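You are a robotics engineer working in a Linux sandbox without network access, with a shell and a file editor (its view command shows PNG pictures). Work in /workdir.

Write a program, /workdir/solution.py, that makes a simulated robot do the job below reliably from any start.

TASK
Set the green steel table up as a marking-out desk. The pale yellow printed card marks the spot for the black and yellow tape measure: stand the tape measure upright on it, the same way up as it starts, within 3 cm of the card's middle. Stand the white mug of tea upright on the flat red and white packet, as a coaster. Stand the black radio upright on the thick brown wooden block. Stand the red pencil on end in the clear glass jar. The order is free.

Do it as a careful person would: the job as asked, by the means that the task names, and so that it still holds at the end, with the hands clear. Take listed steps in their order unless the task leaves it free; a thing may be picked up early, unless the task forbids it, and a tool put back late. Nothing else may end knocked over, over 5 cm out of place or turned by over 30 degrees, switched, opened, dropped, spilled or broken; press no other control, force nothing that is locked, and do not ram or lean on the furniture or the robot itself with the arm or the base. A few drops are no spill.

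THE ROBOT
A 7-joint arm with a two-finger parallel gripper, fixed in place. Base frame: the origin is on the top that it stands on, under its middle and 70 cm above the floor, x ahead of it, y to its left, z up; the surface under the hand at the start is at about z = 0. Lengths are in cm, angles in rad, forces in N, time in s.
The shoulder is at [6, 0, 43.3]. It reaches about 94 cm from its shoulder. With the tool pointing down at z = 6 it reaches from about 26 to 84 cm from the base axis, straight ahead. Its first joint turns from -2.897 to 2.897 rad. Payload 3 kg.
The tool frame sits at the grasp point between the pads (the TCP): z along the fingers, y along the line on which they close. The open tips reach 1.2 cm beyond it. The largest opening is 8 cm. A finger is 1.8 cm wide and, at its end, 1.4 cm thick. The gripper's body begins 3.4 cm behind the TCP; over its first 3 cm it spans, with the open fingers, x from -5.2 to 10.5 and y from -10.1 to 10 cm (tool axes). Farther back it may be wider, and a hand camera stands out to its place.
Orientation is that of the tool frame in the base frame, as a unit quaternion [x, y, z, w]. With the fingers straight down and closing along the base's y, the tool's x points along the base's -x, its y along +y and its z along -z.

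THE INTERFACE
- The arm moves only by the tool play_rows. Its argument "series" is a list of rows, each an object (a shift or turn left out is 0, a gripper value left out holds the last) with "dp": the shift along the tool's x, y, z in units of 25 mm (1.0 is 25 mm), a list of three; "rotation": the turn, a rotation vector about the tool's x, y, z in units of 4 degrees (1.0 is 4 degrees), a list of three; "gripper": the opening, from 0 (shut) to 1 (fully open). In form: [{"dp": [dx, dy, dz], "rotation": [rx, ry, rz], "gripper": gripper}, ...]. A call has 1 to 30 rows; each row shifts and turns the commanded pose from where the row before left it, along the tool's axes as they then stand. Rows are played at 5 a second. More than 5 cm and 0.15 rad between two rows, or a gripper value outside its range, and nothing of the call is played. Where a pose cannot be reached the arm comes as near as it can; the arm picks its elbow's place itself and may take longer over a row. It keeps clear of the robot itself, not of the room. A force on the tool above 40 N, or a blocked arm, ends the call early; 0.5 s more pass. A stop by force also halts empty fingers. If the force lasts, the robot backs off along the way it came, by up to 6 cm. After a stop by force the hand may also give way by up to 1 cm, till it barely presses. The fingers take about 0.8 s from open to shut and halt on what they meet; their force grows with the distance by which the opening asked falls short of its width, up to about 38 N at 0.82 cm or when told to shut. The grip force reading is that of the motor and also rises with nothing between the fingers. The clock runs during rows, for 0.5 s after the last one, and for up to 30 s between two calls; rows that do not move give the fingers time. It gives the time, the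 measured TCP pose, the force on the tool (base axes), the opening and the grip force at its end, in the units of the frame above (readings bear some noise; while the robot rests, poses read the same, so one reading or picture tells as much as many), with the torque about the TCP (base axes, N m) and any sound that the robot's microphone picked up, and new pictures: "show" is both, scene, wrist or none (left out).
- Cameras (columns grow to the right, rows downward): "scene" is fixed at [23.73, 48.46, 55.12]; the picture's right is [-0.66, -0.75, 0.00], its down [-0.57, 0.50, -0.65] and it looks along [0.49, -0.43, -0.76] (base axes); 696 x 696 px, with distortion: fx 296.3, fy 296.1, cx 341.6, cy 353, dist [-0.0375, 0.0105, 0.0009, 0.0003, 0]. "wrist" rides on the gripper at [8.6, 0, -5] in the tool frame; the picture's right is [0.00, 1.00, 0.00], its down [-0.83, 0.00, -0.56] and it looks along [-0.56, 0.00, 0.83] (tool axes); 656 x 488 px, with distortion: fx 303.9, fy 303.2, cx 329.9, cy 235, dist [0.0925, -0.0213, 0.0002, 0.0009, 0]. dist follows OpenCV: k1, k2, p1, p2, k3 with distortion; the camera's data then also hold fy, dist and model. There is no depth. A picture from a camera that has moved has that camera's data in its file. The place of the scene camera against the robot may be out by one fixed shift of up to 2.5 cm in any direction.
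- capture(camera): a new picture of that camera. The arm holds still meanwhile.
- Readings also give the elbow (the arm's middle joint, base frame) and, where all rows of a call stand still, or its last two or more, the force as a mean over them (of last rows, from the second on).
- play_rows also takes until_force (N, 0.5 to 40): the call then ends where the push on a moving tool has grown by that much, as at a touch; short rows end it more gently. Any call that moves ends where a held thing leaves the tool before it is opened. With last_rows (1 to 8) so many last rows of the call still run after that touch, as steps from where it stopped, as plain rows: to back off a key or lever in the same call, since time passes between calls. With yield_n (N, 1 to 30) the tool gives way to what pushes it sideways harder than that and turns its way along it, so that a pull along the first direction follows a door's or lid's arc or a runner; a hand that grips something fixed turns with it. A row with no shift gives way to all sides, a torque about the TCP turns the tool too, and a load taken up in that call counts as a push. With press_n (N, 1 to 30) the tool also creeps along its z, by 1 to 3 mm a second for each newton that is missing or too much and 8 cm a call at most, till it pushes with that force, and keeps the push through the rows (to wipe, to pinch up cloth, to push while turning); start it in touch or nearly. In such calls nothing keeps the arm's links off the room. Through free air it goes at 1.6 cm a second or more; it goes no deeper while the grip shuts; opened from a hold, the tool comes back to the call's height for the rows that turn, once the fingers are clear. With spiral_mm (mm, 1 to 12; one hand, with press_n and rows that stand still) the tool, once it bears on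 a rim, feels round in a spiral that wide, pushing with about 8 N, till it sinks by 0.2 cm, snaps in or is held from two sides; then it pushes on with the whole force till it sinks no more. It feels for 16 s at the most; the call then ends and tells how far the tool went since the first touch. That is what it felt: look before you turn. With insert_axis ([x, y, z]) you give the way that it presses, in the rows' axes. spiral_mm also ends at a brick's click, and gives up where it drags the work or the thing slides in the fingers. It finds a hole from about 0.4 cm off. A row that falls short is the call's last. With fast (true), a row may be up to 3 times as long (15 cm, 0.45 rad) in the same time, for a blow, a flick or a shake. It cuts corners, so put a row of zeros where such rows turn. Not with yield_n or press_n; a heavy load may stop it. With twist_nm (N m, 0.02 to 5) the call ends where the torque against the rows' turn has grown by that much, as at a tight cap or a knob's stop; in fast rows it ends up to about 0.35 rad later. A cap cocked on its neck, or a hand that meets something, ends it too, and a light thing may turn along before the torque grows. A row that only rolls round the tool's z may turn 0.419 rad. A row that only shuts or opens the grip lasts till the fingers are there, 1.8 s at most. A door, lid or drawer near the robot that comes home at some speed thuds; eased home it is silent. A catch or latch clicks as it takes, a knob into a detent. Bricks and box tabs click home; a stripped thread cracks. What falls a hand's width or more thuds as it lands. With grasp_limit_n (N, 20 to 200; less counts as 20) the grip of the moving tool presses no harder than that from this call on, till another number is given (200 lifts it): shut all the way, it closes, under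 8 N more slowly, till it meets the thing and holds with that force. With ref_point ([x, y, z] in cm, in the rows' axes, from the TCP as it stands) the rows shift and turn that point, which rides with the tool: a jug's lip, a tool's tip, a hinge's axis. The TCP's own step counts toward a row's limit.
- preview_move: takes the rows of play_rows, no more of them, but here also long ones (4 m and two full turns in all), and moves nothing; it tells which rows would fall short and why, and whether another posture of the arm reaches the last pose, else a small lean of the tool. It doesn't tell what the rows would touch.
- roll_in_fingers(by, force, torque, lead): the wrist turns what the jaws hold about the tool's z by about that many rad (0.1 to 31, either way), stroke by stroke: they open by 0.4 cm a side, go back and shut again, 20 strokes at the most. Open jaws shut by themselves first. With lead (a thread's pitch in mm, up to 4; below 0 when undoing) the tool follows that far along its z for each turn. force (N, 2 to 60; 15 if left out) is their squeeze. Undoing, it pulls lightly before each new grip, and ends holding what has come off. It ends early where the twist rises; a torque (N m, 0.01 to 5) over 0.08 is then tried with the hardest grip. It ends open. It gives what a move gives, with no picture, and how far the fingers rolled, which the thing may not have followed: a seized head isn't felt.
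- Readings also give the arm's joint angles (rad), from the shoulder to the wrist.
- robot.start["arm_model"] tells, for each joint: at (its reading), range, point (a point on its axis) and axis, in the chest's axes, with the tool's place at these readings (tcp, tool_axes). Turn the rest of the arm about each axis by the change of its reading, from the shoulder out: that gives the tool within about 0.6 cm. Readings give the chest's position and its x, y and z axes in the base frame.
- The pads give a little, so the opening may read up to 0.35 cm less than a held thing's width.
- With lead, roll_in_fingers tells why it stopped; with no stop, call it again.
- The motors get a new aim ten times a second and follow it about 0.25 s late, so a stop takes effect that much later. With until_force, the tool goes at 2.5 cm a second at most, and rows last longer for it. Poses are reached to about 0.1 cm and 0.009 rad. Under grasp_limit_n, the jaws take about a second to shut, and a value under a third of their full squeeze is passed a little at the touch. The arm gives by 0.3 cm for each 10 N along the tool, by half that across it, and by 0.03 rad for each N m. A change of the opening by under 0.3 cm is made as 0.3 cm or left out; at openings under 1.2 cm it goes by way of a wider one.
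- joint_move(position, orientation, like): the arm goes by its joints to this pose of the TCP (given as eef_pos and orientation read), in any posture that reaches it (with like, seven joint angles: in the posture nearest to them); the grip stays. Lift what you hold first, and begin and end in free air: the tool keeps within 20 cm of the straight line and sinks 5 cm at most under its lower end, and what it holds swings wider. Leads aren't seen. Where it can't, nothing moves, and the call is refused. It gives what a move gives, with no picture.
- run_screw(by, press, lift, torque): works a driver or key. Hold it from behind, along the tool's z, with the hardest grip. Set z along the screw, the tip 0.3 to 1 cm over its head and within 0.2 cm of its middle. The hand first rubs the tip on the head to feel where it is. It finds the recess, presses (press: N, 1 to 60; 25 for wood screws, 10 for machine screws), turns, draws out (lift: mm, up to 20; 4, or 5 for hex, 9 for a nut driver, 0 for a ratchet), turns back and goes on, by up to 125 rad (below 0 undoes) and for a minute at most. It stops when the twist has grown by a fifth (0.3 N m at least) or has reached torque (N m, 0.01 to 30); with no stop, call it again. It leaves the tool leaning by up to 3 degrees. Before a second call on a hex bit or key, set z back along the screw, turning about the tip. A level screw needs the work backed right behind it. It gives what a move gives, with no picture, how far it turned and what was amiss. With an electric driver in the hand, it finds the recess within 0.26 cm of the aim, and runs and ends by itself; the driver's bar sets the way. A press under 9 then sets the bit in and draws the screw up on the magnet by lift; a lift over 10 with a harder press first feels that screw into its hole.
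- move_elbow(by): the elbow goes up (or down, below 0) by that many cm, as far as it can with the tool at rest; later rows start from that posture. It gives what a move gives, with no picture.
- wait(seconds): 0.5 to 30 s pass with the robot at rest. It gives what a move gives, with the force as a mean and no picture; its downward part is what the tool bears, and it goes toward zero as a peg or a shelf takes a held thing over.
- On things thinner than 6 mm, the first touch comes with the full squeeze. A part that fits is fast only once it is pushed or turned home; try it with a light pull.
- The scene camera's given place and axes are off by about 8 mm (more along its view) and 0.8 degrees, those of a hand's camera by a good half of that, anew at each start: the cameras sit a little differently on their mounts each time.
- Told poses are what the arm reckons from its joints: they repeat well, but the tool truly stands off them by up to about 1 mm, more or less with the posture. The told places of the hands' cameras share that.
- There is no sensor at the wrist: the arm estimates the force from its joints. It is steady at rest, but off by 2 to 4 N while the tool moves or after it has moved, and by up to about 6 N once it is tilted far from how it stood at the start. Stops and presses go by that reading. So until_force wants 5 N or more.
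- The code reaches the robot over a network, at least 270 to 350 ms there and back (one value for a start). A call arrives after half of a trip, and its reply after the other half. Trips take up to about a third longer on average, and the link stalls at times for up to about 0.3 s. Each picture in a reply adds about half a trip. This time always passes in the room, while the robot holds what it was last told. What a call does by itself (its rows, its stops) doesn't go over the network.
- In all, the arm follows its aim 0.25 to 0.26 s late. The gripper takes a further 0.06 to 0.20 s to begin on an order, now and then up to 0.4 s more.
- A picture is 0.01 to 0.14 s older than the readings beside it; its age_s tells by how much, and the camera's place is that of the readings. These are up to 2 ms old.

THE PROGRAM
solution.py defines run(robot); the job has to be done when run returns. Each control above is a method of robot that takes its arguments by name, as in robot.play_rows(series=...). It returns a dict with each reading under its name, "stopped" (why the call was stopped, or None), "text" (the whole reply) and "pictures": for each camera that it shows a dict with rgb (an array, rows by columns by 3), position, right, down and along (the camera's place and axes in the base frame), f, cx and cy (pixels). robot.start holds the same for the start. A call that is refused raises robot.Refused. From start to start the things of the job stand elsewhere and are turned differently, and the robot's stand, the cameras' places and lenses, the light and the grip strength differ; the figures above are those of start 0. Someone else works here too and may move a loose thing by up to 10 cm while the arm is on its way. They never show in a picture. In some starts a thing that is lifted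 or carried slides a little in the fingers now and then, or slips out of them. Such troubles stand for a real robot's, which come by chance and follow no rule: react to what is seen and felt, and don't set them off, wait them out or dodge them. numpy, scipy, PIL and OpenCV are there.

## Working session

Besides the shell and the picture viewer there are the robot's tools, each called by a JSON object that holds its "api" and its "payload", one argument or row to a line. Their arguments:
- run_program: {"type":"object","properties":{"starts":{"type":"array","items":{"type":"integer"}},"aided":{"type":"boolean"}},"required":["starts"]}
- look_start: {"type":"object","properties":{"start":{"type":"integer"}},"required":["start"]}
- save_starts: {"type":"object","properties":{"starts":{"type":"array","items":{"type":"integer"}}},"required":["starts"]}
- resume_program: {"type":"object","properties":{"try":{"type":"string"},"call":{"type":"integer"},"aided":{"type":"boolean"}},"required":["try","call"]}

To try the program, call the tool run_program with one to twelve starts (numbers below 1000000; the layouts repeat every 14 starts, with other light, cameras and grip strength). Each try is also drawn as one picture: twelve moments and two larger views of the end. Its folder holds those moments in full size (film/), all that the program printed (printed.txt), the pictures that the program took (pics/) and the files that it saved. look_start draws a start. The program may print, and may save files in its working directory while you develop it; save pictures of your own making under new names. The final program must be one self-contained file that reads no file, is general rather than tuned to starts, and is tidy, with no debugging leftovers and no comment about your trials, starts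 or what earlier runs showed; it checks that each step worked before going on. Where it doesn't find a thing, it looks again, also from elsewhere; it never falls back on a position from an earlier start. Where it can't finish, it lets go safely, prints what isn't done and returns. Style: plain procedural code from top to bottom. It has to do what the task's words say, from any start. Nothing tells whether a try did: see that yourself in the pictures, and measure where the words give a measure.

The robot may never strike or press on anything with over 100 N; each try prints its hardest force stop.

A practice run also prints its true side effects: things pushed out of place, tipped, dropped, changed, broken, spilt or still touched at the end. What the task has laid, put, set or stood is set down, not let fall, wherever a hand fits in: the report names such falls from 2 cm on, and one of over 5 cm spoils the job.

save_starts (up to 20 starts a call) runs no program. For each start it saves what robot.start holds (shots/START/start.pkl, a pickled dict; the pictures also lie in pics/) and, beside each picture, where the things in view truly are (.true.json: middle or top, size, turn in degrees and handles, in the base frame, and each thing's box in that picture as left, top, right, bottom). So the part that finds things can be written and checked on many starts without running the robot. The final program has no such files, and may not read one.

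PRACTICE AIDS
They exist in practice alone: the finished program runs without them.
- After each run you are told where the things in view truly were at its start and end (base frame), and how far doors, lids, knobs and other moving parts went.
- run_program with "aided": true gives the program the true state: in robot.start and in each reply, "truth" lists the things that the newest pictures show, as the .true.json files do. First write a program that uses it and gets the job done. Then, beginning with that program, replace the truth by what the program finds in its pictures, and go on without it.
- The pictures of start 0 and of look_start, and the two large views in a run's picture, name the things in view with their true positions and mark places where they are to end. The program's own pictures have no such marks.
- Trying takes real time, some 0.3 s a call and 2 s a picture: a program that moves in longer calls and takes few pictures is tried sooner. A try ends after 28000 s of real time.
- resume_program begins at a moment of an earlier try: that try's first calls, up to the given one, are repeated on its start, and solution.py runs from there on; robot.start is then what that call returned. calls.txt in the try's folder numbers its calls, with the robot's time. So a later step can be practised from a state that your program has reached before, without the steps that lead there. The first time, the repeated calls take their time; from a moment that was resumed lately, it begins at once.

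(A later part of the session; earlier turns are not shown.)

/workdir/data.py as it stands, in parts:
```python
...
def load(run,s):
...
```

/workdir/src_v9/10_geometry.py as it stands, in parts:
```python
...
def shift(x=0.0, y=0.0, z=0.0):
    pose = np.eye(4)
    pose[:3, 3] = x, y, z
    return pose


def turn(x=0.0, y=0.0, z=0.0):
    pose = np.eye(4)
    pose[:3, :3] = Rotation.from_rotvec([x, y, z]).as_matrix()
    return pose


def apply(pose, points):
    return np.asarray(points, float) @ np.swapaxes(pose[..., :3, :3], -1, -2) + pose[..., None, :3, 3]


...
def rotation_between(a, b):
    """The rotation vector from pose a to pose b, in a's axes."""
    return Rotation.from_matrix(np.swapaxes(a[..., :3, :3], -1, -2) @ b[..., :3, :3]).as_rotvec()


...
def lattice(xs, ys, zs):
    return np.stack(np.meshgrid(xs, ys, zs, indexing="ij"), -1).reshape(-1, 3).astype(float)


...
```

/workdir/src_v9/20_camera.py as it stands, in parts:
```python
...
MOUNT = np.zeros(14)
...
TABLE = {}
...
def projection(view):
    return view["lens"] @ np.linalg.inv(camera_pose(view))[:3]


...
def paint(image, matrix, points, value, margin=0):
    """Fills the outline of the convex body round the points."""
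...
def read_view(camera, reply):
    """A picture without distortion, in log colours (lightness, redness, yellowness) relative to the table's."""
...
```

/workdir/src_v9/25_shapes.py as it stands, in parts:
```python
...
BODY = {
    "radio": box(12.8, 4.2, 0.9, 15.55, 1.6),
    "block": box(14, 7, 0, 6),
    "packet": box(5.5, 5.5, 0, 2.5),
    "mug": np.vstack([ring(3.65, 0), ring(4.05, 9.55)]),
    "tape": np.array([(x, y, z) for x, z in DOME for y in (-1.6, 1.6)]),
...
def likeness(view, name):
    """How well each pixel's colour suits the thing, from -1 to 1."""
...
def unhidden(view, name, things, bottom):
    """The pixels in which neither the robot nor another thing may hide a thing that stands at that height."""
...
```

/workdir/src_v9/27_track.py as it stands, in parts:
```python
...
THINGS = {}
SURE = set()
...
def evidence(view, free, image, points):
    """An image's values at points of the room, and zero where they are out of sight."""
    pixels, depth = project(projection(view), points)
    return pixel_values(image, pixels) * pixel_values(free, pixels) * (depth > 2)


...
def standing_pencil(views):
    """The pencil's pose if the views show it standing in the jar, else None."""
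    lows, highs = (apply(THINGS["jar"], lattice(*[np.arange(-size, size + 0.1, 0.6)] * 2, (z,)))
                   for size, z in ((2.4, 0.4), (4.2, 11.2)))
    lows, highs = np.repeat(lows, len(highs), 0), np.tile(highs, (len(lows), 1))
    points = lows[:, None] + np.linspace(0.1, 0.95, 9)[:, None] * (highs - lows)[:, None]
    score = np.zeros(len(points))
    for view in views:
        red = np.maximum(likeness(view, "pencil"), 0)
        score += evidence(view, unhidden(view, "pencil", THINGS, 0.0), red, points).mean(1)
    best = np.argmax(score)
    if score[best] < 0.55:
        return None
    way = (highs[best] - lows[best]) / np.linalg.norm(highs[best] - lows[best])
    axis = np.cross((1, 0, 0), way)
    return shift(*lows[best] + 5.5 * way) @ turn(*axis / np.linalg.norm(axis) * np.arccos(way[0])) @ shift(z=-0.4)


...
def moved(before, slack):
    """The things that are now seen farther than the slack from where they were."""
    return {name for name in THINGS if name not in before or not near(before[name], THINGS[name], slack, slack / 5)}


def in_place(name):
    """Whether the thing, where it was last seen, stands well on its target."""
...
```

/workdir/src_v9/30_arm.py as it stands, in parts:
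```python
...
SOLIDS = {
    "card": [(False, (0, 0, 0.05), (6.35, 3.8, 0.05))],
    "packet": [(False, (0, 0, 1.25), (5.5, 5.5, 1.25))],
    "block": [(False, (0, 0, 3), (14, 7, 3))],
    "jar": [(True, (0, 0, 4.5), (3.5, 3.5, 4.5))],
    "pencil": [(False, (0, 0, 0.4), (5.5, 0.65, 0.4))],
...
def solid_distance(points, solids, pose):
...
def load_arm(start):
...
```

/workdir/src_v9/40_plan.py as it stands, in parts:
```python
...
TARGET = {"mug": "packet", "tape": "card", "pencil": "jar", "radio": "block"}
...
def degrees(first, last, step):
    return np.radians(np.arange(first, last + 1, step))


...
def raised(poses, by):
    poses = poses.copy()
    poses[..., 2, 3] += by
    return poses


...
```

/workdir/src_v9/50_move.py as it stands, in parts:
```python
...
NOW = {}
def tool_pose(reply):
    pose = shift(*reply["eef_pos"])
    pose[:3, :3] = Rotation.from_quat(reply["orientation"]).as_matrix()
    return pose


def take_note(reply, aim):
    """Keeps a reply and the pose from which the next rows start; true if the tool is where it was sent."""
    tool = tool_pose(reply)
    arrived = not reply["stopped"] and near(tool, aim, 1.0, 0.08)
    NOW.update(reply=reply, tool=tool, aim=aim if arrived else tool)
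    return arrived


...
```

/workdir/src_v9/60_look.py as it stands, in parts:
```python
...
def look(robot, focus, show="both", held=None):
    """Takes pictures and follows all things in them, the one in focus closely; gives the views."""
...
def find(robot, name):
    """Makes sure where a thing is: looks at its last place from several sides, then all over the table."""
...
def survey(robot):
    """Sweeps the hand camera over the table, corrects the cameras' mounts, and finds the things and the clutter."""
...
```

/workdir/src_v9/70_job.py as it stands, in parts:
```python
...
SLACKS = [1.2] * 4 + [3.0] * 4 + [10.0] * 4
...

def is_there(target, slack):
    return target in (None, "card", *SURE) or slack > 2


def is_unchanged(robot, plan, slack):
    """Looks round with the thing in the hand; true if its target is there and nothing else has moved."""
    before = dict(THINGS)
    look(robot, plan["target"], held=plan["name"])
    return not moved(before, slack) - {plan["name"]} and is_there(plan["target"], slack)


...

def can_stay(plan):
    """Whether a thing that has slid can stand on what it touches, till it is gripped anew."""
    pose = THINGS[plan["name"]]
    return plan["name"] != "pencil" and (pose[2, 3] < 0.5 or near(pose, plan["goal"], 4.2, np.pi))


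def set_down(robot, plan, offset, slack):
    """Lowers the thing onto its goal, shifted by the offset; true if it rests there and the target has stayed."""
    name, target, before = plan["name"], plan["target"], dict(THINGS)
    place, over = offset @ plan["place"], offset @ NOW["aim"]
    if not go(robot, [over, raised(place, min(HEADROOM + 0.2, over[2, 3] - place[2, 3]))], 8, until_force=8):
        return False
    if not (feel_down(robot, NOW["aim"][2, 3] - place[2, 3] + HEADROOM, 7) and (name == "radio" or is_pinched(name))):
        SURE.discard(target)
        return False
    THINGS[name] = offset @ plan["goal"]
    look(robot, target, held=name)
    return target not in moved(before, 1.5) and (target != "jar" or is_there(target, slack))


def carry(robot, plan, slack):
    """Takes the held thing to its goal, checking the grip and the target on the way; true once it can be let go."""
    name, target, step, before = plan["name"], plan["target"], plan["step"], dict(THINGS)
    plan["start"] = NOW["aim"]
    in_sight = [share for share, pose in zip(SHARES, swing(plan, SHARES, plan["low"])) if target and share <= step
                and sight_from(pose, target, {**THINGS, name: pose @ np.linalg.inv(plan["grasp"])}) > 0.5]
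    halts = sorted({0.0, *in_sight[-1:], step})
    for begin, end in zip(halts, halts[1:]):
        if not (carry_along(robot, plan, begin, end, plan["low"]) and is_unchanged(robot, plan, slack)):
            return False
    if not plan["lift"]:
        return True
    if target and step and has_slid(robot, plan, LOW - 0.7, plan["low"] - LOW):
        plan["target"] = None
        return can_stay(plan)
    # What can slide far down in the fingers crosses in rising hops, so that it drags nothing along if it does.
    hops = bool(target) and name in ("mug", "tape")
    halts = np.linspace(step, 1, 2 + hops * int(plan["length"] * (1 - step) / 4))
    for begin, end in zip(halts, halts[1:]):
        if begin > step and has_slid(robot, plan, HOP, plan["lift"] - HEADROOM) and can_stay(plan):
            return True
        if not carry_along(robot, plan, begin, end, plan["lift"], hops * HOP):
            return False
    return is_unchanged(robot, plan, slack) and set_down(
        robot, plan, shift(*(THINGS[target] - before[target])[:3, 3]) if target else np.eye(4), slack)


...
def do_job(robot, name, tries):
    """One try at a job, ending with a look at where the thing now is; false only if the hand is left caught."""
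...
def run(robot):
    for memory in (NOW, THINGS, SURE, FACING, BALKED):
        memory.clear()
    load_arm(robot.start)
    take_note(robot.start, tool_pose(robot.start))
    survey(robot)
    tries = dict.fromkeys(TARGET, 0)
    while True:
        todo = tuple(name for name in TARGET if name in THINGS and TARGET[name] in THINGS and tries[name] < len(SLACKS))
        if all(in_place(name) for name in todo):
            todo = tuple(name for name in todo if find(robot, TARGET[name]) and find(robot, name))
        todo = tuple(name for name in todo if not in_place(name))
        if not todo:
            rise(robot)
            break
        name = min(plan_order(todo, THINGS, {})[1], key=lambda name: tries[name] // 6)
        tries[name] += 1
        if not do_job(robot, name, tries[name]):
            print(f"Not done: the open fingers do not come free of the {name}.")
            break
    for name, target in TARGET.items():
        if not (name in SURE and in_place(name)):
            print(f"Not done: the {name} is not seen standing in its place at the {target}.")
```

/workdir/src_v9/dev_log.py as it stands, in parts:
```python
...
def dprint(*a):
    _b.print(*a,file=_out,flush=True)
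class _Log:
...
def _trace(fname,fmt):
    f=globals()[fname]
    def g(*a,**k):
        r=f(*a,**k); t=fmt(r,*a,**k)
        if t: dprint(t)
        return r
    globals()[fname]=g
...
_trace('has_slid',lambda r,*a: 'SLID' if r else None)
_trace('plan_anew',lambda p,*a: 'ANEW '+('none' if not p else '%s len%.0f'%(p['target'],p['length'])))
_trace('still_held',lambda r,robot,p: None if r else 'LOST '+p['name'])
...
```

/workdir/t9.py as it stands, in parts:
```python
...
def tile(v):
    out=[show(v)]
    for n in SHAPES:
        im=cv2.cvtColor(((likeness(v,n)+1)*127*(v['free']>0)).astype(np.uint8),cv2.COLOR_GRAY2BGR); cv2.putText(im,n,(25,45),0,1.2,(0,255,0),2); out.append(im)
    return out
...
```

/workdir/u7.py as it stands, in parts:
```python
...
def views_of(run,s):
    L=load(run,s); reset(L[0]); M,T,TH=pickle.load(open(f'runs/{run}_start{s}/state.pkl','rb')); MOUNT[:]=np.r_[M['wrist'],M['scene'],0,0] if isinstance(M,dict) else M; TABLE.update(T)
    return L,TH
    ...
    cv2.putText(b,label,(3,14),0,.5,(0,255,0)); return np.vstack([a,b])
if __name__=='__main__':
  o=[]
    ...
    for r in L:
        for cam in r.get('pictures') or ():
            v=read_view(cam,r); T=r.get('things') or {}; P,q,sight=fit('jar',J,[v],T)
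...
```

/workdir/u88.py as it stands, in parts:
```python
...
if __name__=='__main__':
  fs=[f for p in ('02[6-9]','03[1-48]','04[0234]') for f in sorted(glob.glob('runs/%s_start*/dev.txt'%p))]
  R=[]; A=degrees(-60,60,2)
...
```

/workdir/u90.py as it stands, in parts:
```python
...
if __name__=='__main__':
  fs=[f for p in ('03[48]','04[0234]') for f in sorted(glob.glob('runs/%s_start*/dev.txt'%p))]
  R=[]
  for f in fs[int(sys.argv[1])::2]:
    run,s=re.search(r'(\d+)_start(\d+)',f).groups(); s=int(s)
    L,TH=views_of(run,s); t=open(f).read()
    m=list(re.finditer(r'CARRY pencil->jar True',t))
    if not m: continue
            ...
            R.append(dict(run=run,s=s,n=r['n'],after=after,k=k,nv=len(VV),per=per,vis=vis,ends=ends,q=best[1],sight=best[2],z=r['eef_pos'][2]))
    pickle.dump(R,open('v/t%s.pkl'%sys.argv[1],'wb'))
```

```bash
cd /workdir && cat > u91.py <<'EOF'
import pickle,numpy as np
np.set_printoptions(suppress=True,linewidth=220,precision=2)
R=pickle.load(open('v/t0.pkl','rb'))+pickle.load(open('v/t1.pkl','rb'))
for r in R:
    r['sc']=r['per'].mean(1).sum(); r['true']=r['after'] and r['s']!=302
for nv in (2,1):
    A=[r for r in R if r['true'] and r['nv']==nv]; B=[r for r in R if not r['true'] and r['nv']==nv]
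    print('nv',nv,'true',len(A),'score pct',np.percentile([r['sc'] for r in A if r['k']==1],[0,5,25,50,75,100]),'lying q pct',np.percentile([r['q'] for r in A],[50,75,90,95,99,100]))
    print('   lying',len(B),'score pct',np.percentile([r['sc'] for r in B],[50,75,90,95,99,100]))
    for r in sorted(A,key=lambda r:-r['q'])[:8]: print('  T',r['s'],r['n'],r['k'],'sc%.2f q%.2f s%.2f'%(r['sc'],r['q'],r['sight']))
    for r in sorted(B,key=lambda r:-r['sc'])[:6]: print('  L',r['s'],r['n'],r['k'],'sc%.2f q%.2f s%.2f'%(r['sc'],r['q'],r['sight']),r['per'].round(1).tolist(),r['ends'].round(1).tolist())
A=[r for r in R if r['true'] and r['nv']==2 and r['k']==1]
for r in A[:14]: print(r['s'],r['per'].round(1).tolist(),r['vis'].mean(1),r['ends'][:,:2].round(1).tolist())
EOF
python3 u91.py | sed 's/0000000[0-9]*//g; s/9999999[0-9]*//g' | cut -c1-260
```

```text
nv 2 true 276 score pct [1.   1.   1.49 1.65 1.77 2.  ] lying q pct [0.   0.   0.41 0.64 0.98 1.  ]
   lying 108 score pct [0.   0.   0.15 0.22 0.64 1.06]
  T 286 67 2 sc0.89 q1.00 s0.77
  T 261 114 4 sc0.87 q0.99 s0.41
  T 303 112 4 sc0.78 q0.99 s0.31
  T 233 111 4 sc0.91 q0.98 s0.66
  T 276 90 2 sc1.33 q0.91 s0.03
  T 260 66 2 sc1.00 q0.85 s0.11
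  T 245 118 2 sc1.20 q0.78 s1.00
  T 272 127 3 sc1.33 q0.75 s0.50
  L 302 49 1 sc1.06 q0.82 s2.00 [[0.0, 0.0, 0.0, 0.0, 0.30000001192092896, 0.800000011920929, 1.0, 1.0, 1.0], [0.5, 0.800000011920929, 0.800000011920929, 0.8999999761581421, 1.0, 1.0, 0.4, 0.1, 0.0]] [[-2.4, 2.4, 0.4], [-4.2, -1.2, 11.2]]
  L 302 74 2 sc0.65 q0.80 s1.00 [[0.0, 0.0, 0.0, 0.0, 0.0, 0.0, 0.0, 0.0, 0.0], [0.4, 0.5, 0.6000000238418579, 0.699999988079071, 0.6000000238418579, 0.699999988079071, 0.800000011920929, 0.800000011920929, 0.699999988079071]] [[-2.4, 2.4, 0.4], [-4.2, -1.8, 1
  L 302 132 4 sc0.60 q0.82 s1.00 [[1.0, 1.0, 1.0, 0.8999999761581421, 0.8999999761581421, 0.6000000238418579, 0.0, 0.0, 0.0], [0.0, 0.0, 0.0, 0.0, 0.0, 0.0, 0.0, 0.0, 0.0]] [[-2.4, 2.4, 0.4], [-4.2, -1.2, 11.2]]
  L 283 28 0 sc0.22 q1.00 s1.97 [[0.0, 0.0, 0.0, 0.0, 0.0, 0.0, 0.0, 0.0, 0.0], [0.0, 0.0, 0.0, 0.0, 0.0, 0.0, 0.0, 1.0, 1.0]] [[-0.6, -2.4, 0.4], [0.6, -4.2, 11.2]]
  L 283 30 0 sc0.22 q1.00 s1.70 [[0.0, 0.0, 0.0, 0.0, 0.0, 0.0, 0.0, 0.0, 0.0], [0.0, 0.0, 0.0, 0.0, 0.0, 0.0, 0.0, 1.0, 1.0]] [[-0.6, -2.4, 0.4], [0.6, -4.2, 11.2]]
  L 283 32 0 sc0.22 q1.00 s1.39 [[0.0, 0.0, 0.0, 0.0, 0.0, 0.0, 0.0, 0.0, 0.0], [0.0, 0.0, 0.0, 0.0, 0.0, 0.0, 0.0, 1.0, 1.0]] [[-0.6, -2.4, 0.4], [0.6, -4.2, 11.2]]
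nv 1 true 276 score pct [1. 1. 1. 1. 1. 1.] lying q pct [0.   0.45 0.69 0.99 1.   1.  ]
   lying 108 score pct [0.   0.   0.   0.07 0.57 0.62]
  T 275 57 2 sc0.88 q1.00 s0.52
  T 275 59 3 sc0.87 q1.00 s0.52
  T 259 130 4 sc0.87 q1.00 s0.50
  T 241 109 4 sc0.62 q1.00 s0.50
  T 301 133 4 sc0.82 q1.00 s0.48
  T 262 90 2 sc1.00 q0.99 s0.45
  T 234 89 2 sc1.00 q0.99 s0.44
  T 247 112 4 sc0.86 q0.99 s0.41
  L 302 49 1 sc0.62 q0.81 s1.00 [[0.0, 0.0, 0.1, 0.800000011920929, 1.0, 1.0, 1.0, 1.0, 0.6000000238418579]] [[-2.4, 2.4, 0.4], [-4.2, 0.0, 11.2]]
  L 302 132 4 sc0.60 q0.82 s1.00 [[1.0, 1.0, 1.0, 0.8999999761581421, 0.8999999761581421, 0.6000000238418579, 0.0, 0.0, 0.0]] [[-2.4, 2.4, 0.4], [-4.2, -1.2, 11.2]]
  L 302 104 3 sc0.19 q0.96 s0.17 [[0.0, 0.0, 0.0, 0.0, 0.0, 0.800000011920929, 0.8999999761581421, 0.0, 0.0]] [[-2.4, -1.8, 0.4], [-4.2, -4.2, 11.2]]
  L 273 40 0 sc0.11 q1.00 s1.00 [[0.0, 0.0, 0.0, 0.0, 0.0, 0.0, 0.0, 0.0, 1.0]] [[-2.4, -2.4, 0.4], [-4.2, 4.2, 11.2]]
  L 287 44 0 sc0.11 q1.00 s1.00 [[0.0, 0.0, 0.0, 0.0, 0.0, 0.0, 0.0, 0.0, 1.0]] [[-2.4, -2.4, 0.4], [-4.2, 4.2, 11.2]]
  L 301 49 0 sc0.11 q1.00 s1.00 [[0.0, 0.0, 0.0, 0.0, 0.0, 0.0, 0.0, 0.0, 1.0]] [[-2.4, -2.4, 0.4], [-4.2, 3.6, 11.2]]
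226 [[1.0, 1.0, 1.0, 1.0, 1.0, 1.0, 1.0, 1.0, 0.699999988079071], [0.0, 0.0, 0.8999999761581421, 1.0, 1.0, 1.0, 1.0, 1.0, 0.8999999761581421]] [1. 1.] [[0.6, 0.0], [-0.6, -0.6]]
230 [[1.0, 1.0, 1.0, 1.0, 1.0, 1.0, 1.0, 1.0, 1.0], [0.0, 0.0, 0.0, 0.699999988079071, 1.0, 1.0, 1.0, 1.0, 1.0]] [1. 1.] [[0.6, 0.0], [0.0, -0.6]]
232 [[1.0, 1.0, 1.0, 1.0, 1.0, 1.0, 1.0, 1.0, 1.0], [0.0, 0.4, 1.0, 1.0, 1.0, 1.0, 1.0, 1.0, 1.0]] [1. 1.] [[0.6, 2.4], [0.0, -0.6]]
234 [[1.0, 1.0, 1.0, 1.0, 1.0, 1.0, 1.0, 1.0, 1.0], [0.0, 0.0, 1.0, 1.0, 1.0, 1.0, 1.0, 1.0, 1.0]] [1. 1.] [[0.6, 0.0], [-0.6, 0.0]]
236 [[1.0, 1.0, 1.0, 1.0, 1.0, 1.0, 1.0, 1.0, 1.0], [0.0, 0.0, 0.0, 1.0, 1.0, 1.0, 1.0, 1.0, 1.0]] [1. 1.] [[1.2, 0.6], [-0.6, 0.0]]
238 [[1.0, 1.0, 1.0, 1.0, 1.0, 1.0, 1.0, 1.0, 1.0], [0.0, 0.0, 0.0, 0.0, 0.0, 0.0, 0.0, 0.0, 0.0]] [1.   0.33] [[-0.6, 0.6], [-1.2, -1.8]]
231 [[1.0, 1.0, 1.0, 1.0, 1.0, 1.0, 1.0, 1.0, 1.0], [0.0, 0.0, 0.0, 0.0, 0.8999999761581421, 1.0, 1.0, 1.0, 1.0]] [1. 1.] [[0.0, 2.4], [0.0, -0.6]]
241 [[1.0, 1.0, 1.0, 1.0, 1.0, 1.0, 1.0, 1.0, 1.0], [0.0, 0.0, 0.0, 0.0, 0.699999988079071, 1.0, 1.0, 1.0, 1.0]] [1. 1.] [[0.6, 2.4], [0.0, -0.6]]
243 [[1.0, 1.0, 1.0, 1.0, 1.0, 1.0, 1.0, 1.0, 1.0], [1.0, 1.0, 1.0, 1.0, 1.0, 1.0, 1.0, 1.0, 0.6000000238418579]] [1. 1.] [[0.0, 0.0], [0.0, -0.6]]
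247 [[1.0, 1.0, 1.0, 1.0, 1.0, 1.0, 1.0, 1.0, 1.0], [0.0, 0.0, 0.5, 1.0, 1.0, 1.0, 1.0, 1.0, 1.0]] [1. 1.] [[0.6, 0.0], [-0.6, 0.0]]
257 [[1.0, 1.0, 1.0, 1.0, 1.0, 1.0, 1.0, 1.0, 1.0], [0.0, 0.0, 0.0, 0.0, 0.0, 0.0, 0.0, 0.0, 0.0]] [1. 0.] [[-2.4, 0.0], [0.6, 0.0]]
260 [[1.0, 1.0, 1.0, 1.0, 1.0, 1.0, 1.0, 1.0, 1.0], [1.0, 1.0, 1.0, 1.0, 1.0, 1.0, 1.0, 1.0, 1.0]] [1. 1.] [[0.6, 1.2], [-0.6, -1.8]]
262 [[0.800000011920929, 1.0, 1.0, 1.0, 1.0, 1.0, 1.0, 1.0, 0.8999999761581421], [0.0, 0.0, 1.0, 1.0, 1.0, 1.0, 1.0, 1.0, 1.0]] [1. 1.] [[0.6, 0.6], [-0.6, 0.0]]
264 [[0.8999999761581421, 1.0, 1.0, 1.0, 1.0, 1.0, 1.0, 1.0, 1.0], [0.0, 0.0, 0.0, 1.0, 1.0, 1.0, 1.0, 1.0, 1.0]] [1. 1.] [[1.2, 0.6], [-0.6, 0.0]]
```

```bash
cd /workdir && cat > u92.py <<'EOF'
# round limits: true standing scores at the focus looks, and synthetic lying pencils by the jar
from u7 import *
import re
def disc(size,z):
    p=lattice(*[np.arange(-size, size + 0.1, 0.6)] * 2, (z,)); return p[np.hypot(p[:,0],p[:,1])<size+0.3]
def scores(views,reds=None,frees=None):
    lows, highs = (apply(THINGS["jar"], disc(size,z)) for size, z in ((2.4, 0.4), (4.2, 11.2)))
    lows, highs = np.repeat(lows, len(highs), 0), np.tile(highs, (len(lows), 1))
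    points = lows[:, None] + np.linspace(0.1, 0.95, 9)[:, None] * (highs - lows)[:, None]
    per=np.array([evidence(v, frees[i], reds[i], points).mean(1) for i,v in enumerate(views)])
    b=per.sum(0).argmax(); return per.sum(0).max(),per[0].max(),per[:,b].max()
if __name__=='__main__':
  fs=[f for p in ('03[1-48]','04[0234]') for f in sorted(glob.glob('runs/%s_start*/dev.txt'%p))]
  R=[]; rng=np.random.default_rng(0)
  for f in fs[int(sys.argv[1])::2]:
    run,s=re.search(r'(\d+)_start(\d+)',f).groups(); s=int(s)
    t=open(f).read(); m=list(re.finditer(r'CARRY pencil->jar True',t))
    if not m: continue
    L,TH=views_of(run,s); byn={r.get('n'):r for r in L}; n=None; ns=[]
    for l in t[m[-1].end():].split('\n'):
        if l.startswith('   #'): n=int(re.search(r'#(\d+)',l)[1])
        if 'LOCATE pencil' in l and n not in ns: ns.append(n)
    for k,n in enumerate(ns):
        r=byn[n]; THINGS.clear(); THINGS.update(r['things'])
        V=[read_view(c,r) for c in sorted(r['pictures'])[::-1]]
        F=[unhidden(v,'pencil',THINGS,0.) for v in V]
        sc=scores(V,[np.maximum(likeness(v,'pencil'),0) for v in V],F); syn=[]
        while len(syn)<12 and k==0:
            P=THINGS['jar']@shift(*rng.uniform(-10,10,2))@turn(z=rng.uniform(0,6.3))
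            d=solid_distance(apply(P,lattice(np.linspace(-5.5,5.5,23),(0,),(0.4,))),SOLIDS['jar'],THINGS['jar']).min()
            if not .4<d<2.5: continue
            reds=[]
            for v in V:
                a=np.zeros(v['free'].shape,np.uint8); paint(a,projection(v),apply(P,BODY['pencil']),1); reds.append(a.astype(np.float32))
            syn.append(scores(V,reds,F))
        R.append((s,n,k,len(V),sc,syn))
  pickle.dump(R,open('v/t%s.pkl'%sys.argv[1],'wb'))
EOF
export OMP_NUM_THREADS=1; time (python3 u92.py 0 & python3 u92.py 1; wait); python3 - <<'EOF'
import pickle,numpy as np
np.set_printoptions(suppress=True,linewidth=220,precision=2)
R=pickle.load(open('v/t0.pkl','rb'))+pickle.load(open('v/t1.pkl','rb'))
print(len(R))
for r in sorted(R,key=lambda r:r[4][0])[:10]: print(r[:4],np.round(r[4],2))
print()
for r in sorted(R,key=lambda r:r[4][1])[:10]: print(r[:4],np.round(r[4],2))
S=np.array([x for r in R for x in r[5]]); print(len(S)); print(np.percentile(S,[50,75,90,95,99,100],axis=0))
EOF
```

```text
203
(302, 49, 0, 2) [0.71 0.49 0.49]
(302, 136, 1, 2) [0.75 0.51 0.51]
(201, 39, 0, 2) [1. 1. 1.]
(201, 131, 1, 2) [1. 1. 1.]
(201, 47, 0, 2) [1. 1. 1.]
(201, 134, 1, 2) [1. 1. 1.]
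(238, 41, 0, 2) [1. 1. 1.]
(238, 125, 1, 2) [1. 1. 1.]
(243, 126, 1, 2) [1. 1. 1.]
(257, 37, 0, 2) [1. 1. 1.]

(302, 49, 0, 2) [0.71 0.49 0.49]
(302, 136, 1, 2) [0.75 0.51 0.51]
(195, 36, 0, 2) [1.74 1.   1.  ]
(195, 120, 1, 2) [1.74 1.   1.  ]
(197, 39, 0, 2) [1.77 1.   0.9 ]
(197, 124, 1, 2) [1.63 1.   1.  ]
(199, 41, 0, 2) [1.75 1.   0.89]
(199, 147, 1, 2) [1.77 1.   0.89]
(201, 39, 0, 2) [1. 1. 1.]
(201, 131, 1, 2) [1. 1. 1.]
1224
[[0.44 0.24 0.4 ]
 [0.64 0.46 0.55]
 [0.81 0.62 0.67]
 [0.93 0.67 0.75]
 [1.28 0.75 0.88]
 [1.73 0.78 0.98]]
real	0m49.147s
user	1m24.817s
sys	0m2.173s
```

```bash
cd /workdir && python3 - <<'EOF'
def sub(f,a,b):
    t=open(f).read(); assert t.count(a)==1,(f,a); open(f,'w').write(t.replace(a,b))
sub('src/27_track.py','''    """The pencil's pose if the views show it standing in the jar, else None."""
    lows, highs = (apply(THINGS["jar"], lattice(*[np.arange(-size, size + 0.1, 0.6)] * 2, (z,)))
                   for size, z in ((2.4, 0.4), (4.2, 11.2)))
    lows, highs = np.repeat(lows, len(highs), 0), np.tile(highs, (len(lows), 1))
    points = lows[:, None] + np.linspace(0.1, 0.95, 9)[:, None] * (highs - lows)[:, None]
    score = np.zeros(len(points))
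    for view in views:
        red = np.maximum(likeness(view, "pencil"), 0)
        score += evidence(view, unhidden(view, "pencil", THINGS, 0.0), red, points).mean(1)
    best = np.argmax(score)
    if score[best] < 0.55:
        return None
''','''    """The pencil's pose if the hand camera shows red all the way up from the jar's bottom, else None."""
    grid = lattice(*[np.linspace(-4.2, 4.2, 15)] * 2, (0,))
    lows, highs = (apply(raised(THINGS["jar"], z), grid[np.linalg.norm(grid, axis=1) < size])
                   for size, z in ((2.7, 0.4), (4.5, 11.2)))
    lows, highs = np.repeat(lows, len(highs), 0), np.tile(highs, (len(lows), 1))
    points = lows[:, None] + np.linspace(0.1, 0.95, 9)[:, None] * (highs - lows)[:, None]
    scores = [evidence(view, unhidden(view, "pencil", THINGS, 0.0), np.maximum(likeness(view, "pencil"), 0),
                       points).mean(1) for view in views]
    if not any(view["camera"] == "wrist" and score.max() > 0.85 for view, score in zip(views, scores)):
        return None
    best = np.argmax(sum(scores))
''')
sub('src/70_job.py','''def can_stay(plan):''','''def has_swung(plan):
    """Whether the hand camera shows that the pencil has swung round between the fingers; notes its new hold."""
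    view, angles, seen = NOW["view"], degrees(-100, 100, 2), []
    grasps = [plan["grasp"] @ shift(z=1) @ turn(y=angle) @ shift(z=-1) for angle in angles]
    for grasp in grasps:
        inside = np.zeros_like(view["free"])
        paint(inside, projection(view), apply(view["tool"] @ np.linalg.inv(grasp), BODY["pencil"]), 1)
        seen.append(likeness(view, "pencil")[inside & view["free"] > 0])
    best = np.argmax([values.sum() for values in seen])
    swung = abs(angles[best]) > 0.13 and seen[best].sum() > 0.6 * len(seen[best]) + 100
    if swung:
        plan["grasp"] = grasps[best]
    return swung


def can_stay(plan):''')
sub('src/70_job.py','''def set_down(robot, plan, offset, slack):''','''def set_down(robot, plan, offset):''')
sub('src/70_job.py','''    THINGS[name] = offset @ plan["goal"]
    look(robot, target, held=name)
    return target not in moved(before, 1.5) and (target != "jar" or is_there(target, slack))
''','''    THINGS[name] = offset @ plan["goal"]
    if target == "jar":
        # A pencil that misses the jar's mouth gives way, and lets the hand sink too far.
        return NOW["tool"][2, 3] > place[2, 3] - 0.7
    look(robot, target, held=name)
    return target not in moved(before, 1.5)
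''')
sub('src/70_job.py','''    return is_unchanged(robot, plan, slack) and set_down(
        robot, plan, shift(*(THINGS[target] - before[target])[:3, 3]) if target else np.eye(4), slack)
''','''    if not is_unchanged(robot, plan, slack) or name == "pencil" and has_swung(plan):
        return False
    return set_down(robot, plan, shift(*(THINGS[target] - before[target])[:3, 3]) if target else np.eye(4))
''')
sub('src/70_job.py','''def is_there(target, slack):
    return target in (None, "card", *SURE) or slack > 2


''','')
sub('src/70_job.py','''    return not moved(before, slack) - {plan["name"]} and is_there(plan["target"], slack)
''','''    return not moved(before, slack) - {plan["name"]} and (plan["target"] in (None, "card", *SURE) or slack > 2)
''')
sub('src/70_job.py','''        todo = tuple(name for name in TARGET if name in THINGS and TARGET[name] in THINGS and tries[name] < len(SLACKS))
        if all(in_place(name) for name in todo):
            todo = tuple(name for name in todo if find(robot, TARGET[name]) and find(robot, name))
        todo = tuple(name for name in todo if not in_place(name))
''','''        seen = [name for name in TARGET if name in THINGS and TARGET[name] in THINGS]
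        if all(in_place(name) or tries[name] == len(SLACKS) for name in seen):
            seen = [name for name in TARGET if find(robot, TARGET[name]) and find(robot, name)]
        todo = tuple(name for name in seen if not in_place(name) and tries[name] < len(SLACKS))
''')
sub('src/70_job.py','''        if not (name in SURE and in_place(name)):''','''        if not (name in seen and in_place(name)):''')
sub('src/dev_log.py','''_trace('plan_anew',''','''_trace('has_swung',lambda r,p: 'SWUNG ax%s'%p['grasp'][:3,2].round(2) if r else None)
_trace('plan_anew',''')
EOF
cat > u93.py <<'EOF'
# has_swung on all logged looks with the pencil in the hand
from u7 import *
import re
fs=[f for p in ('02[6-9]','03[1-48]','04[0234]') for f in sorted(glob.glob('runs/%s_start*/dev.txt'%p))]
c=0
for f in fs[int(sys.argv[1])::2]:
    run,s=re.search(r'(\d+)_start(\d+)',f).groups(); s=int(s)
    L,TH=views_of(run,s); byn={r.get('n'):r for r in L}
    for m in re.finditer(r'PICK pencil True\n(.*?)CARRY pencil->(\w+) (\w+) dz (\S+)',open(f).read(),re.S):
        for n in [int(x) for x in re.findall(r'#(\d+) play_ 1 both',m[1])]:
            r=byn[n]; P=r['things']['pencil']
            if P[2,3]<12: continue
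            v=read_view('wrist',r); NOW['view']=v; g=np.linalg.inv(P)@v['tool']; plan=dict(grasp=g); c+=1
            t=time.process_time()
            if has_swung(plan): print(run,s,n,m[3],m[4],np.degrees(rotation_between(g,plan['grasp'])).round(),'far' if np.linalg.inv(g)[0,3]<0 else 'near')
print(c,time.process_time()-t)
EOF
export OMP_NUM_THREADS=1; ./mk.sh; time (python3 u93.py 0 & python3 u93.py 1; wait)
```

```text
1649 ../solution.py
026 174 35 True 0.25 [ 0.  8. -0.] near
031 204 28 True 0.19 [ 0.  8. -0.] near
034 239 41 True 0.59 [-0.  8. -0.] near
042 281 29 True 0.63 [-0.  8.  0.] near
043 287 61 True 0.00 [ 0. 10. -0.] near
044 299 31 True 0.15 [-0.  8.  0.] near
68 0.033671740000002615
027 185 40 True 0.07 [ 0. 10. -0.] near
028 191 29 True -0.20 [  0. -10.   0.] far
031 199 33 True -0.03 [-0.  8.  0.] near
033 218 28 True -0.01 [-0.  8.  0.] near
034 238 33 True 0.31 [-0. 10.  0.] near
042 274 28 True -0.02 [ 0. 12.  0.] near
044 302 41 True -0.85 [ 0. 16. -0.] near
69 0.030924370000001034
real	0m45.598s
user	1m22.285s
sys	0m2.336s
```

{"api": "run_program", "payload": {
  "starts": [302,274,191,287]
}}

```text
start 302: the program ran to its end; ended at 333 s after 124 calls; force stops 0; side effects: none; picture: runs/045_start302/film.png
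truly, at the start (base frame, cm): tape measure middle [43.5, -46.8, 3.3], turned 0.0 degrees; job card middle [46.4, -33.1, 0.0], turned 154.0 degrees; mug middle [44.4, -57.1, 4.8], turned -3.0 degrees; disc packet middle [66.6, -54.9, 1.3], turned -130.0 degrees; radio middle [40.0, 7.6, 9.6], turned -41.0 degrees; timber offcut middle [69.6, 7.0, 3.0], turned 112.0 degrees; carpenter pencil middle [62.3, -35.7, 0.4], turned 45.0 degrees; brush jar top [56.2, -18.1, 0.4], turned -65.0 degrees
truly, at the end (base frame, cm): tape measure middle [46.4, -33.1, 3.4], turned 4.0 degrees; job card middle [46.4, -33.1, 0.0], turned 154.0 degrees; mug middle [68.1, -54.2, 7.2], turned 19.0 degrees; disc packet middle [66.6, -54.9, 1.2], turned -130.0 degrees; radio middle [70.0, 7.2, 15.6], turned -68.0 degrees; timber offcut middle [69.6, 7.0, 3.0], turned 112.0 degrees; carpenter pencil middle [56.0, -18.1, 5.9], turned -89.0 degrees; brush jar top [56.2, -18.1, 0.4], turned -65.0 degrees; radio tuning knob middle [68.9, -3.9, 11.6], turned to 0.0 degrees (shut 0.0, open 270.0); brush jar middle [56.2, -18.1, 4.5], turned -65.0 degrees; radio volume knob middle [67.2, 0.5, 11.6], turned to 0.0 degrees (shut 0.0, open 270.0)
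truly, parts that move: radio tuning knob turns from 0 (shut) to 270 (open) degrees: 0 at the start, 0 to 0 on the way, 0 at the end; radio volume knob turns from 0 (shut) to 270 (open) degrees: 0 at the start, 0 to 0 on the way, 0 at the end

start 274: the program ran to its end; ended at 337 s after 126 calls; force stops 0; side effects: none; picture: runs/045_start274/film.png
truly, at the start (base frame, cm): tape measure middle [43.5, -46.8, 3.3], turned 0.0 degrees; job card middle [46.4, -33.1, 0.0], turned 154.0 degrees; mug middle [44.4, -57.1, 4.8], turned -3.0 degrees; disc packet middle [66.6, -54.9, 1.3], turned -130.0 degrees; radio middle [40.0, 7.6, 9.6], turned -41.0 degrees; timber offcut middle [69.6, 7.0, 3.0], turned 112.0 degrees; carpenter pencil middle [62.3, -35.7, 0.4], turned 45.0 degrees; brush jar top [56.2, -18.1, 0.4], turned -65.0 degrees; radio tuning knob middle [44.0, -2.8, 5.6], turned to 0.0 degrees (shut 0.0, open 270.0); radio volume knob middle [40.5, 0.3, 5.6], turned to 0.0 degrees (shut 0.0, open 270.0); brush jar middle [56.2, -18.1, 4.5], turned -65.0 degrees
truly, at the end (base frame, cm): tape measure middle [46.4, -33.1, 3.4], turned 4.0 degrees; job card middle [46.4, -33.1, 0.0], turned 154.0 degrees; mug middle [68.0, -55.6, 7.2], turned -27.0 degrees; disc packet middle [66.6, -54.9, 1.2], turned -130.0 degrees; radio middle [70.5, 7.2, 15.6], turned -69.0 degrees; timber offcut middle [69.6, 7.0, 3.0], turned 112.0 degrees; carpenter pencil middle [56.2, -18.3, 5.9], turned -98.0 degrees; radio volume knob middle [67.5, 0.5, 11.6], turned to 0.0 degrees (shut 0.0, open 270.0); radio tuning knob middle [69.2, -3.9, 11.6], turned to 0.0 degrees (shut 0.0, open 270.0); brush jar middle [56.2, -18.1, 4.5], turned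 -65.0 degrees
truly, parts that move: radio tuning knob turns from 0 (shut) to 270 (open) degrees: 0 at the start, 0 to 0 on the way, 0 at the end; radio volume knob turns from 0 (shut) to 270 (open) degrees: 0 at the start, 0 to 0 on the way, 0 at the end

start 191: the program ran to its end; ended at 535 s after 147 calls; force stops 1, the hardest at 40 N; side effects: none; picture: runs/045_start191/film.png
truly, at the start (base frame, cm): tape measure middle [47.5, -58.7, 3.3], turned 0.0 degrees; job card middle [48.0, -51.8, 0.0], turned 0.0 degrees; mug middle [62.2, -63.9, 4.8], turned -144.0 degrees; disc packet middle [73.2, -48.3, 1.3], turned -47.0 degrees; radio middle [40.6, 1.4, 9.6], turned -79.0 degrees; timber offcut middle [69.5, -15.7, 3.0], turned -74.0 degrees; carpenter pencil middle [46.5, -42.2, 0.4], turned 173.0 degrees; brush jar top [51.6, -25.2, 0.4], turned 55.0 degrees; radio tuning knob middle [37.5, -9.3, 5.6], turned to 0.0 degrees (shut 0.0, open 270.0); brush jar middle [51.6, -25.2, 4.5], turned 55.0 degrees; radio volume knob middle [36.6, -4.7, 5.6], turned to 0.0 degrees (shut 0.0, open 270.0)
truly, at the end (base frame, cm): tape measure middle [48.1, -51.8, 3.4], turned 0.0 degrees; job card middle [48.0, -51.8, 0.0], turned 0.0 degrees; mug middle [72.4, -49.4, 7.2], turned -130.0 degrees; disc packet middle [73.2, -48.3, 1.2], turned -47.0 degrees; radio middle [70.3, -15.3, 15.6], turned -75.0 degrees; timber offcut middle [69.5, -15.7, 3.0], turned -74.0 degrees; carpenter pencil middle [51.7, -25.1, 5.9], turned -118.0 degrees; brush jar top [51.6, -25.2, 0.4], turned 55.0 degrees; radio volume knob middle [66.7, -21.7, 11.6], turned to 0.0 degrees (shut 0.0, open 270.0); radio tuning knob middle [68.0, -26.2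, 11.6], turned to 0.0 degrees (shut 0.0, open 270.0); brush jar middle [51.6, -25.2, 4.5], turned 55.0 degrees
truly, parts that move: radio tuning knob turns from 0 (shut) to 270 (open) degrees: 0 at the start, 0 to 0 on the way, 0 at the end; radio volume knob turns from 0 (shut) to 270 (open) degrees: 0 at the start, 0 to 0 on the way, 0 at the end

start 287: the program ran to its end; ended at 355 s after 134 calls; force stops 0; side effects: none; picture: runs/045_start287/film.png
truly, at the start (base frame, cm): tape measure middle [15.0, -26.5, 3.3], turned -45.0 degrees; job card middle [61.1, -15.1, 0.0], turned 168.0 degrees; mug middle [33.6, -37.8, 4.8], turned 117.0 degrees; disc packet middle [45.1, -24.2, 1.3], turned 77.0 degrees; radio middle [60.0, 32.4, 9.6], turned 129.0 degrees; timber offcut middle [88.2, 7.7, 3.0], turned -45.0 degrees; carpenter pencil middle [53.6, 15.7, 0.4], turned -101.0 degrees; brush jar top [62.6, 9.4, 0.4], turned -108.0 degrees; brush jar middle [62.6, 9.4, 4.5], turned -108.0 degrees
truly, at the end (base frame, cm): tape measure middle [60.8, -15.1, 3.4], turned -12.0 degrees; job card middle [61.1, -15.1, 0.0], turned 168.0 degrees; mug middle [43.6, -23.3, 7.2], turned 137.0 degrees; disc packet middle [45.1, -24.2, 1.2], turned 77.0 degrees; radio middle [88.5, 6.4, 15.6], turned 131.0 degrees; timber offcut middle [88.2, 7.7, 3.0], turned -45.0 degrees; carpenter pencil middle [62.4, 9.4, 5.9], turned 105.0 degrees; brush jar top [62.6, 9.4, 0.4], turned -108.0 degrees; brush jar middle [62.6, 9.4, 4.5], turned -108.0 degrees
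```

```bash
cd /workdir && python3 rep.py 045 | cut -c1-1200; cat runs/045_start*/printed.txt; sed -n '/PICK pencil True/,/JOB pencil/p' runs/045_start302/dev.txt | cut -c1-200 | tail -32
```

```text
191 : pencil->jar c3.4 nopick FAIL | pencil->jar c5.2 [#25 play_ 7  t116 [42.68, -35.3, 4.32] F [0.2, -2.2, 0.1] gap 2.86 out of reach, approached as far as the arm can: row 4 (row 4: joint 3, 7 at its end (1 is at the shoulder); short by 1.1 cm] nopick FAIL | pencil->jar c4.8 [#33 play_ 7  t165 [42.47, -35.14, 5.8] F [0.2, -2.4, 0.9] gap 2.86 out of reach, approached as far as the arm can: row 2 (row 2: joint 3, 7 at its end (1 is at the shoulder); short by 0.8 cm] nopick FAIL | pencil->jar c7.0 [#44 play_ 16  t224 [52.58, -37.92, 7.61] F [0.6, -1.0, 1.3] gap 0.0 stopped in row 9: the held thing left the tool] NOCARRY dz-3.19 LOST pencil LOST pencil FAIL | pencil->jar c5.8 dz-0.05 OK | tape->card c0.4 dz0.01 OK | mug->packet c4.6 dz0.45 OK | radio->block c1.8 dz-0.20 [#139 play_ 3  t516 [69.69, -15.72, 22.77] F [-0.4, -0.9, 2.0] gap 2.66 stopped in row 1: the force on the tool passed its limit at 40 N (the readings are from after the stop) stops so far: 1] OK |
274 : pencil->jar c3.8 dz0.20 OK | mug->packet c2.7 dz0.92 OK | radio->block c1.6 dz-0.25 OK | tape->card c0.5 dz-0.01 OK |
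287 : radio->block c3.3 dz0.34 OK | pencil->jar c6.4 dz0.03 OK | mug->packet c1.8 dz0.18 OK | tape->card c1.2 dz-0.01 OK |
302 : pencil->jar c3.8 dz0.35 OK | mug->packet c2.5 dz0.14 OK | radio->block c1.6 dz-0.25 OK | tape->card c0.5 dz0.03 OK |
PICK pencil True
   #21 play_ 4  t72 [65.56, -32.36, 3.1] F [0.5, 0.2, 0.3] gap 1.21 q [-0.4, 1.1, -0.1, 1.4, -0.3, 0.7, -1.0]
   #22 play_ 4  t73 [65.09, -31.48, 4.04] F [0.1, 0.0, -0.2] gap 1.21 q [-0.5, 1.0, -0.0, 1.5, -0.3, 0.6, -1.1]
   #23 play_ 1 both t74 [65.05, -31.4, 3.98] F [0.0, -0.3, -0.1] gap 1.21 q [-0.5, 1.0, -0.0, 1.5, -0.3, 0.6, -1.1]
  track jar sure q1.17 s0.89 (56.2 -18.2 0.0 y0)
   #24 play_ 6  t77 [65.08, -31.45, 3.25] F [0.5, 1.0, -0.6] gap 1.21 q [-0.5, 1.0, -0.0, 1.5, -0.3, 0.6, -1.1]
   #25 play_ 15  t81 [65.02, -31.45, 13.53] F [-0.1, 0.5, 0.5] gap 1.21 q [-0.5, 0.8, 0.0, 1.7, -0.2, 0.7, -1.1]
   #26 play_ 20  t86 [60.98, -25.02, 19.59] F [1.3, -1.0, 1.1] gap 1.21 q [-1.1, 0.7, 0.6, 1.9, 0.2, 0.8, -2.0]
   #27 play_ 20  t90 [56.27, -19.14, 21.14] F [1.7, -1.8, 1.6] gap 1.21 q [-1.3, 1.0, 0.8, 1.7, 0.4, 1.5, -2.3]
   #28 play_ 1 both t92 [56.27, -19.14, 21.15] F [1.8, -1.8, 1.6] gap 1.21 q [-1.3, 1.0, 0.8, 1.7, 0.4, 1.5, -2.3]
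  track jar sure q0.00 s0.00 (56.2 -18.2 0.0 y0)
   #29 play_ 12  t97 [56.14, -19.36, 13.1] F [1.5, -2.1, 2.5] gap 1.19 q [-1.3, 1.2, 0.7, 1.6, 0.3, 1.4, -2.4]
   #30 play_ 30  t101 [56.18, -19.46, 10.91] F [2.3, -0.4, 2.2] gap 1.19 q [-1.2, 1.2, 0.7, 1.6, 0.3, 1.4, -2.4] stopped in row 17: the force on the tool changed by as much as was asked
CARRY pencil->jar True dz 0.35
   #31 play_ 3  t103 [56.12, -19.36, 10.91] F [2.1, -0.1, 2.0] gap 2.89 q [-1.2, 1.2, 0.7, 1.6, 0.3, 1.4, -2.4]
   #32 play_ 7  t106 [56.13, -21.9, 14.2] F [1.2, -0.8, 1.0] gap 2.89 q [-1.3, 1.2, 0.7, 1.5, 0.3, 1.5, -2.4]
   #33 play_ 17  t110 [56.02, -30.92, 39.97] F [1.0, -1.4, 1.6] gap 2.89 q [-1.4, 0.9, 0.8, 1.3, 0.4, 1.9, -2.1]
   #34 joint 0  t113 [55.18, -20.56, 40.01] F [-0.7, 0.7, -0.6] gap 2.89 q [-0.4, -0.0, 0.1, 2.2, -0.2, 1.0, -1.4]
   #35 play_ 1 both t114 [55.17, -20.58, 39.98] F [-0.6, 0.7, -0.5] gap 2.89 q [-0.4, -0.0, 0.1, 2.2, -0.2, 1.0, -1.4]
  LOCATE pencil True (56.6 -18.2 5.8 y-117)
  track pencil sure q0.00 s0.00 (56.6 -18.2 5.8 y-117)
JOB pencil try 1 in_place True cpu 50
```

```bash
cd /workdir/src && cat > x_swing.py <<'EOF'
_pu=pick_up
def pick_up(robot,plan,slack):
    r=_pu(robot,plan,slack)
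    if r and plan['name']=='pencil' and plan['target']=='jar':
        th=np.radians([-20,20,-30,14][int(_time.time()*1000)%4])
        dprint('CORRUPT %.0f true ax%s'%(np.degrees(th),plan['grasp'][:3,2].round(2)),'far' if np.linalg.inv(plan['grasp'])[0,3]<0 else 'near')
        plan['grasp']=plan['grasp']@shift(z=1)@turn(y=th)@shift(z=-1); plan['place']=plan['goal']@plan['grasp']; plan['step']=0.0; plan['lift']+=2
    return r
def run(robot):
    L=_Log(robot)
    try:
        load_arm(L.start); take_note(L.start, tool_pose(L.start)); survey(L)
        for k in range(1,5):
            if not in_place('pencil'): do_job(L,'pencil',k)
    except Exception: dprint(_tb.format_exc()); raise
    finally: _pk.dump(L.log,open('log.pkl','wb')); _pk.dump((MOUNT,TABLE,THINGS),open('state.pkl','wb'))
EOF
../build.sh $(ls [0-8]*.py) dev_log.py x_swing.py
```

```text
(no output)
```

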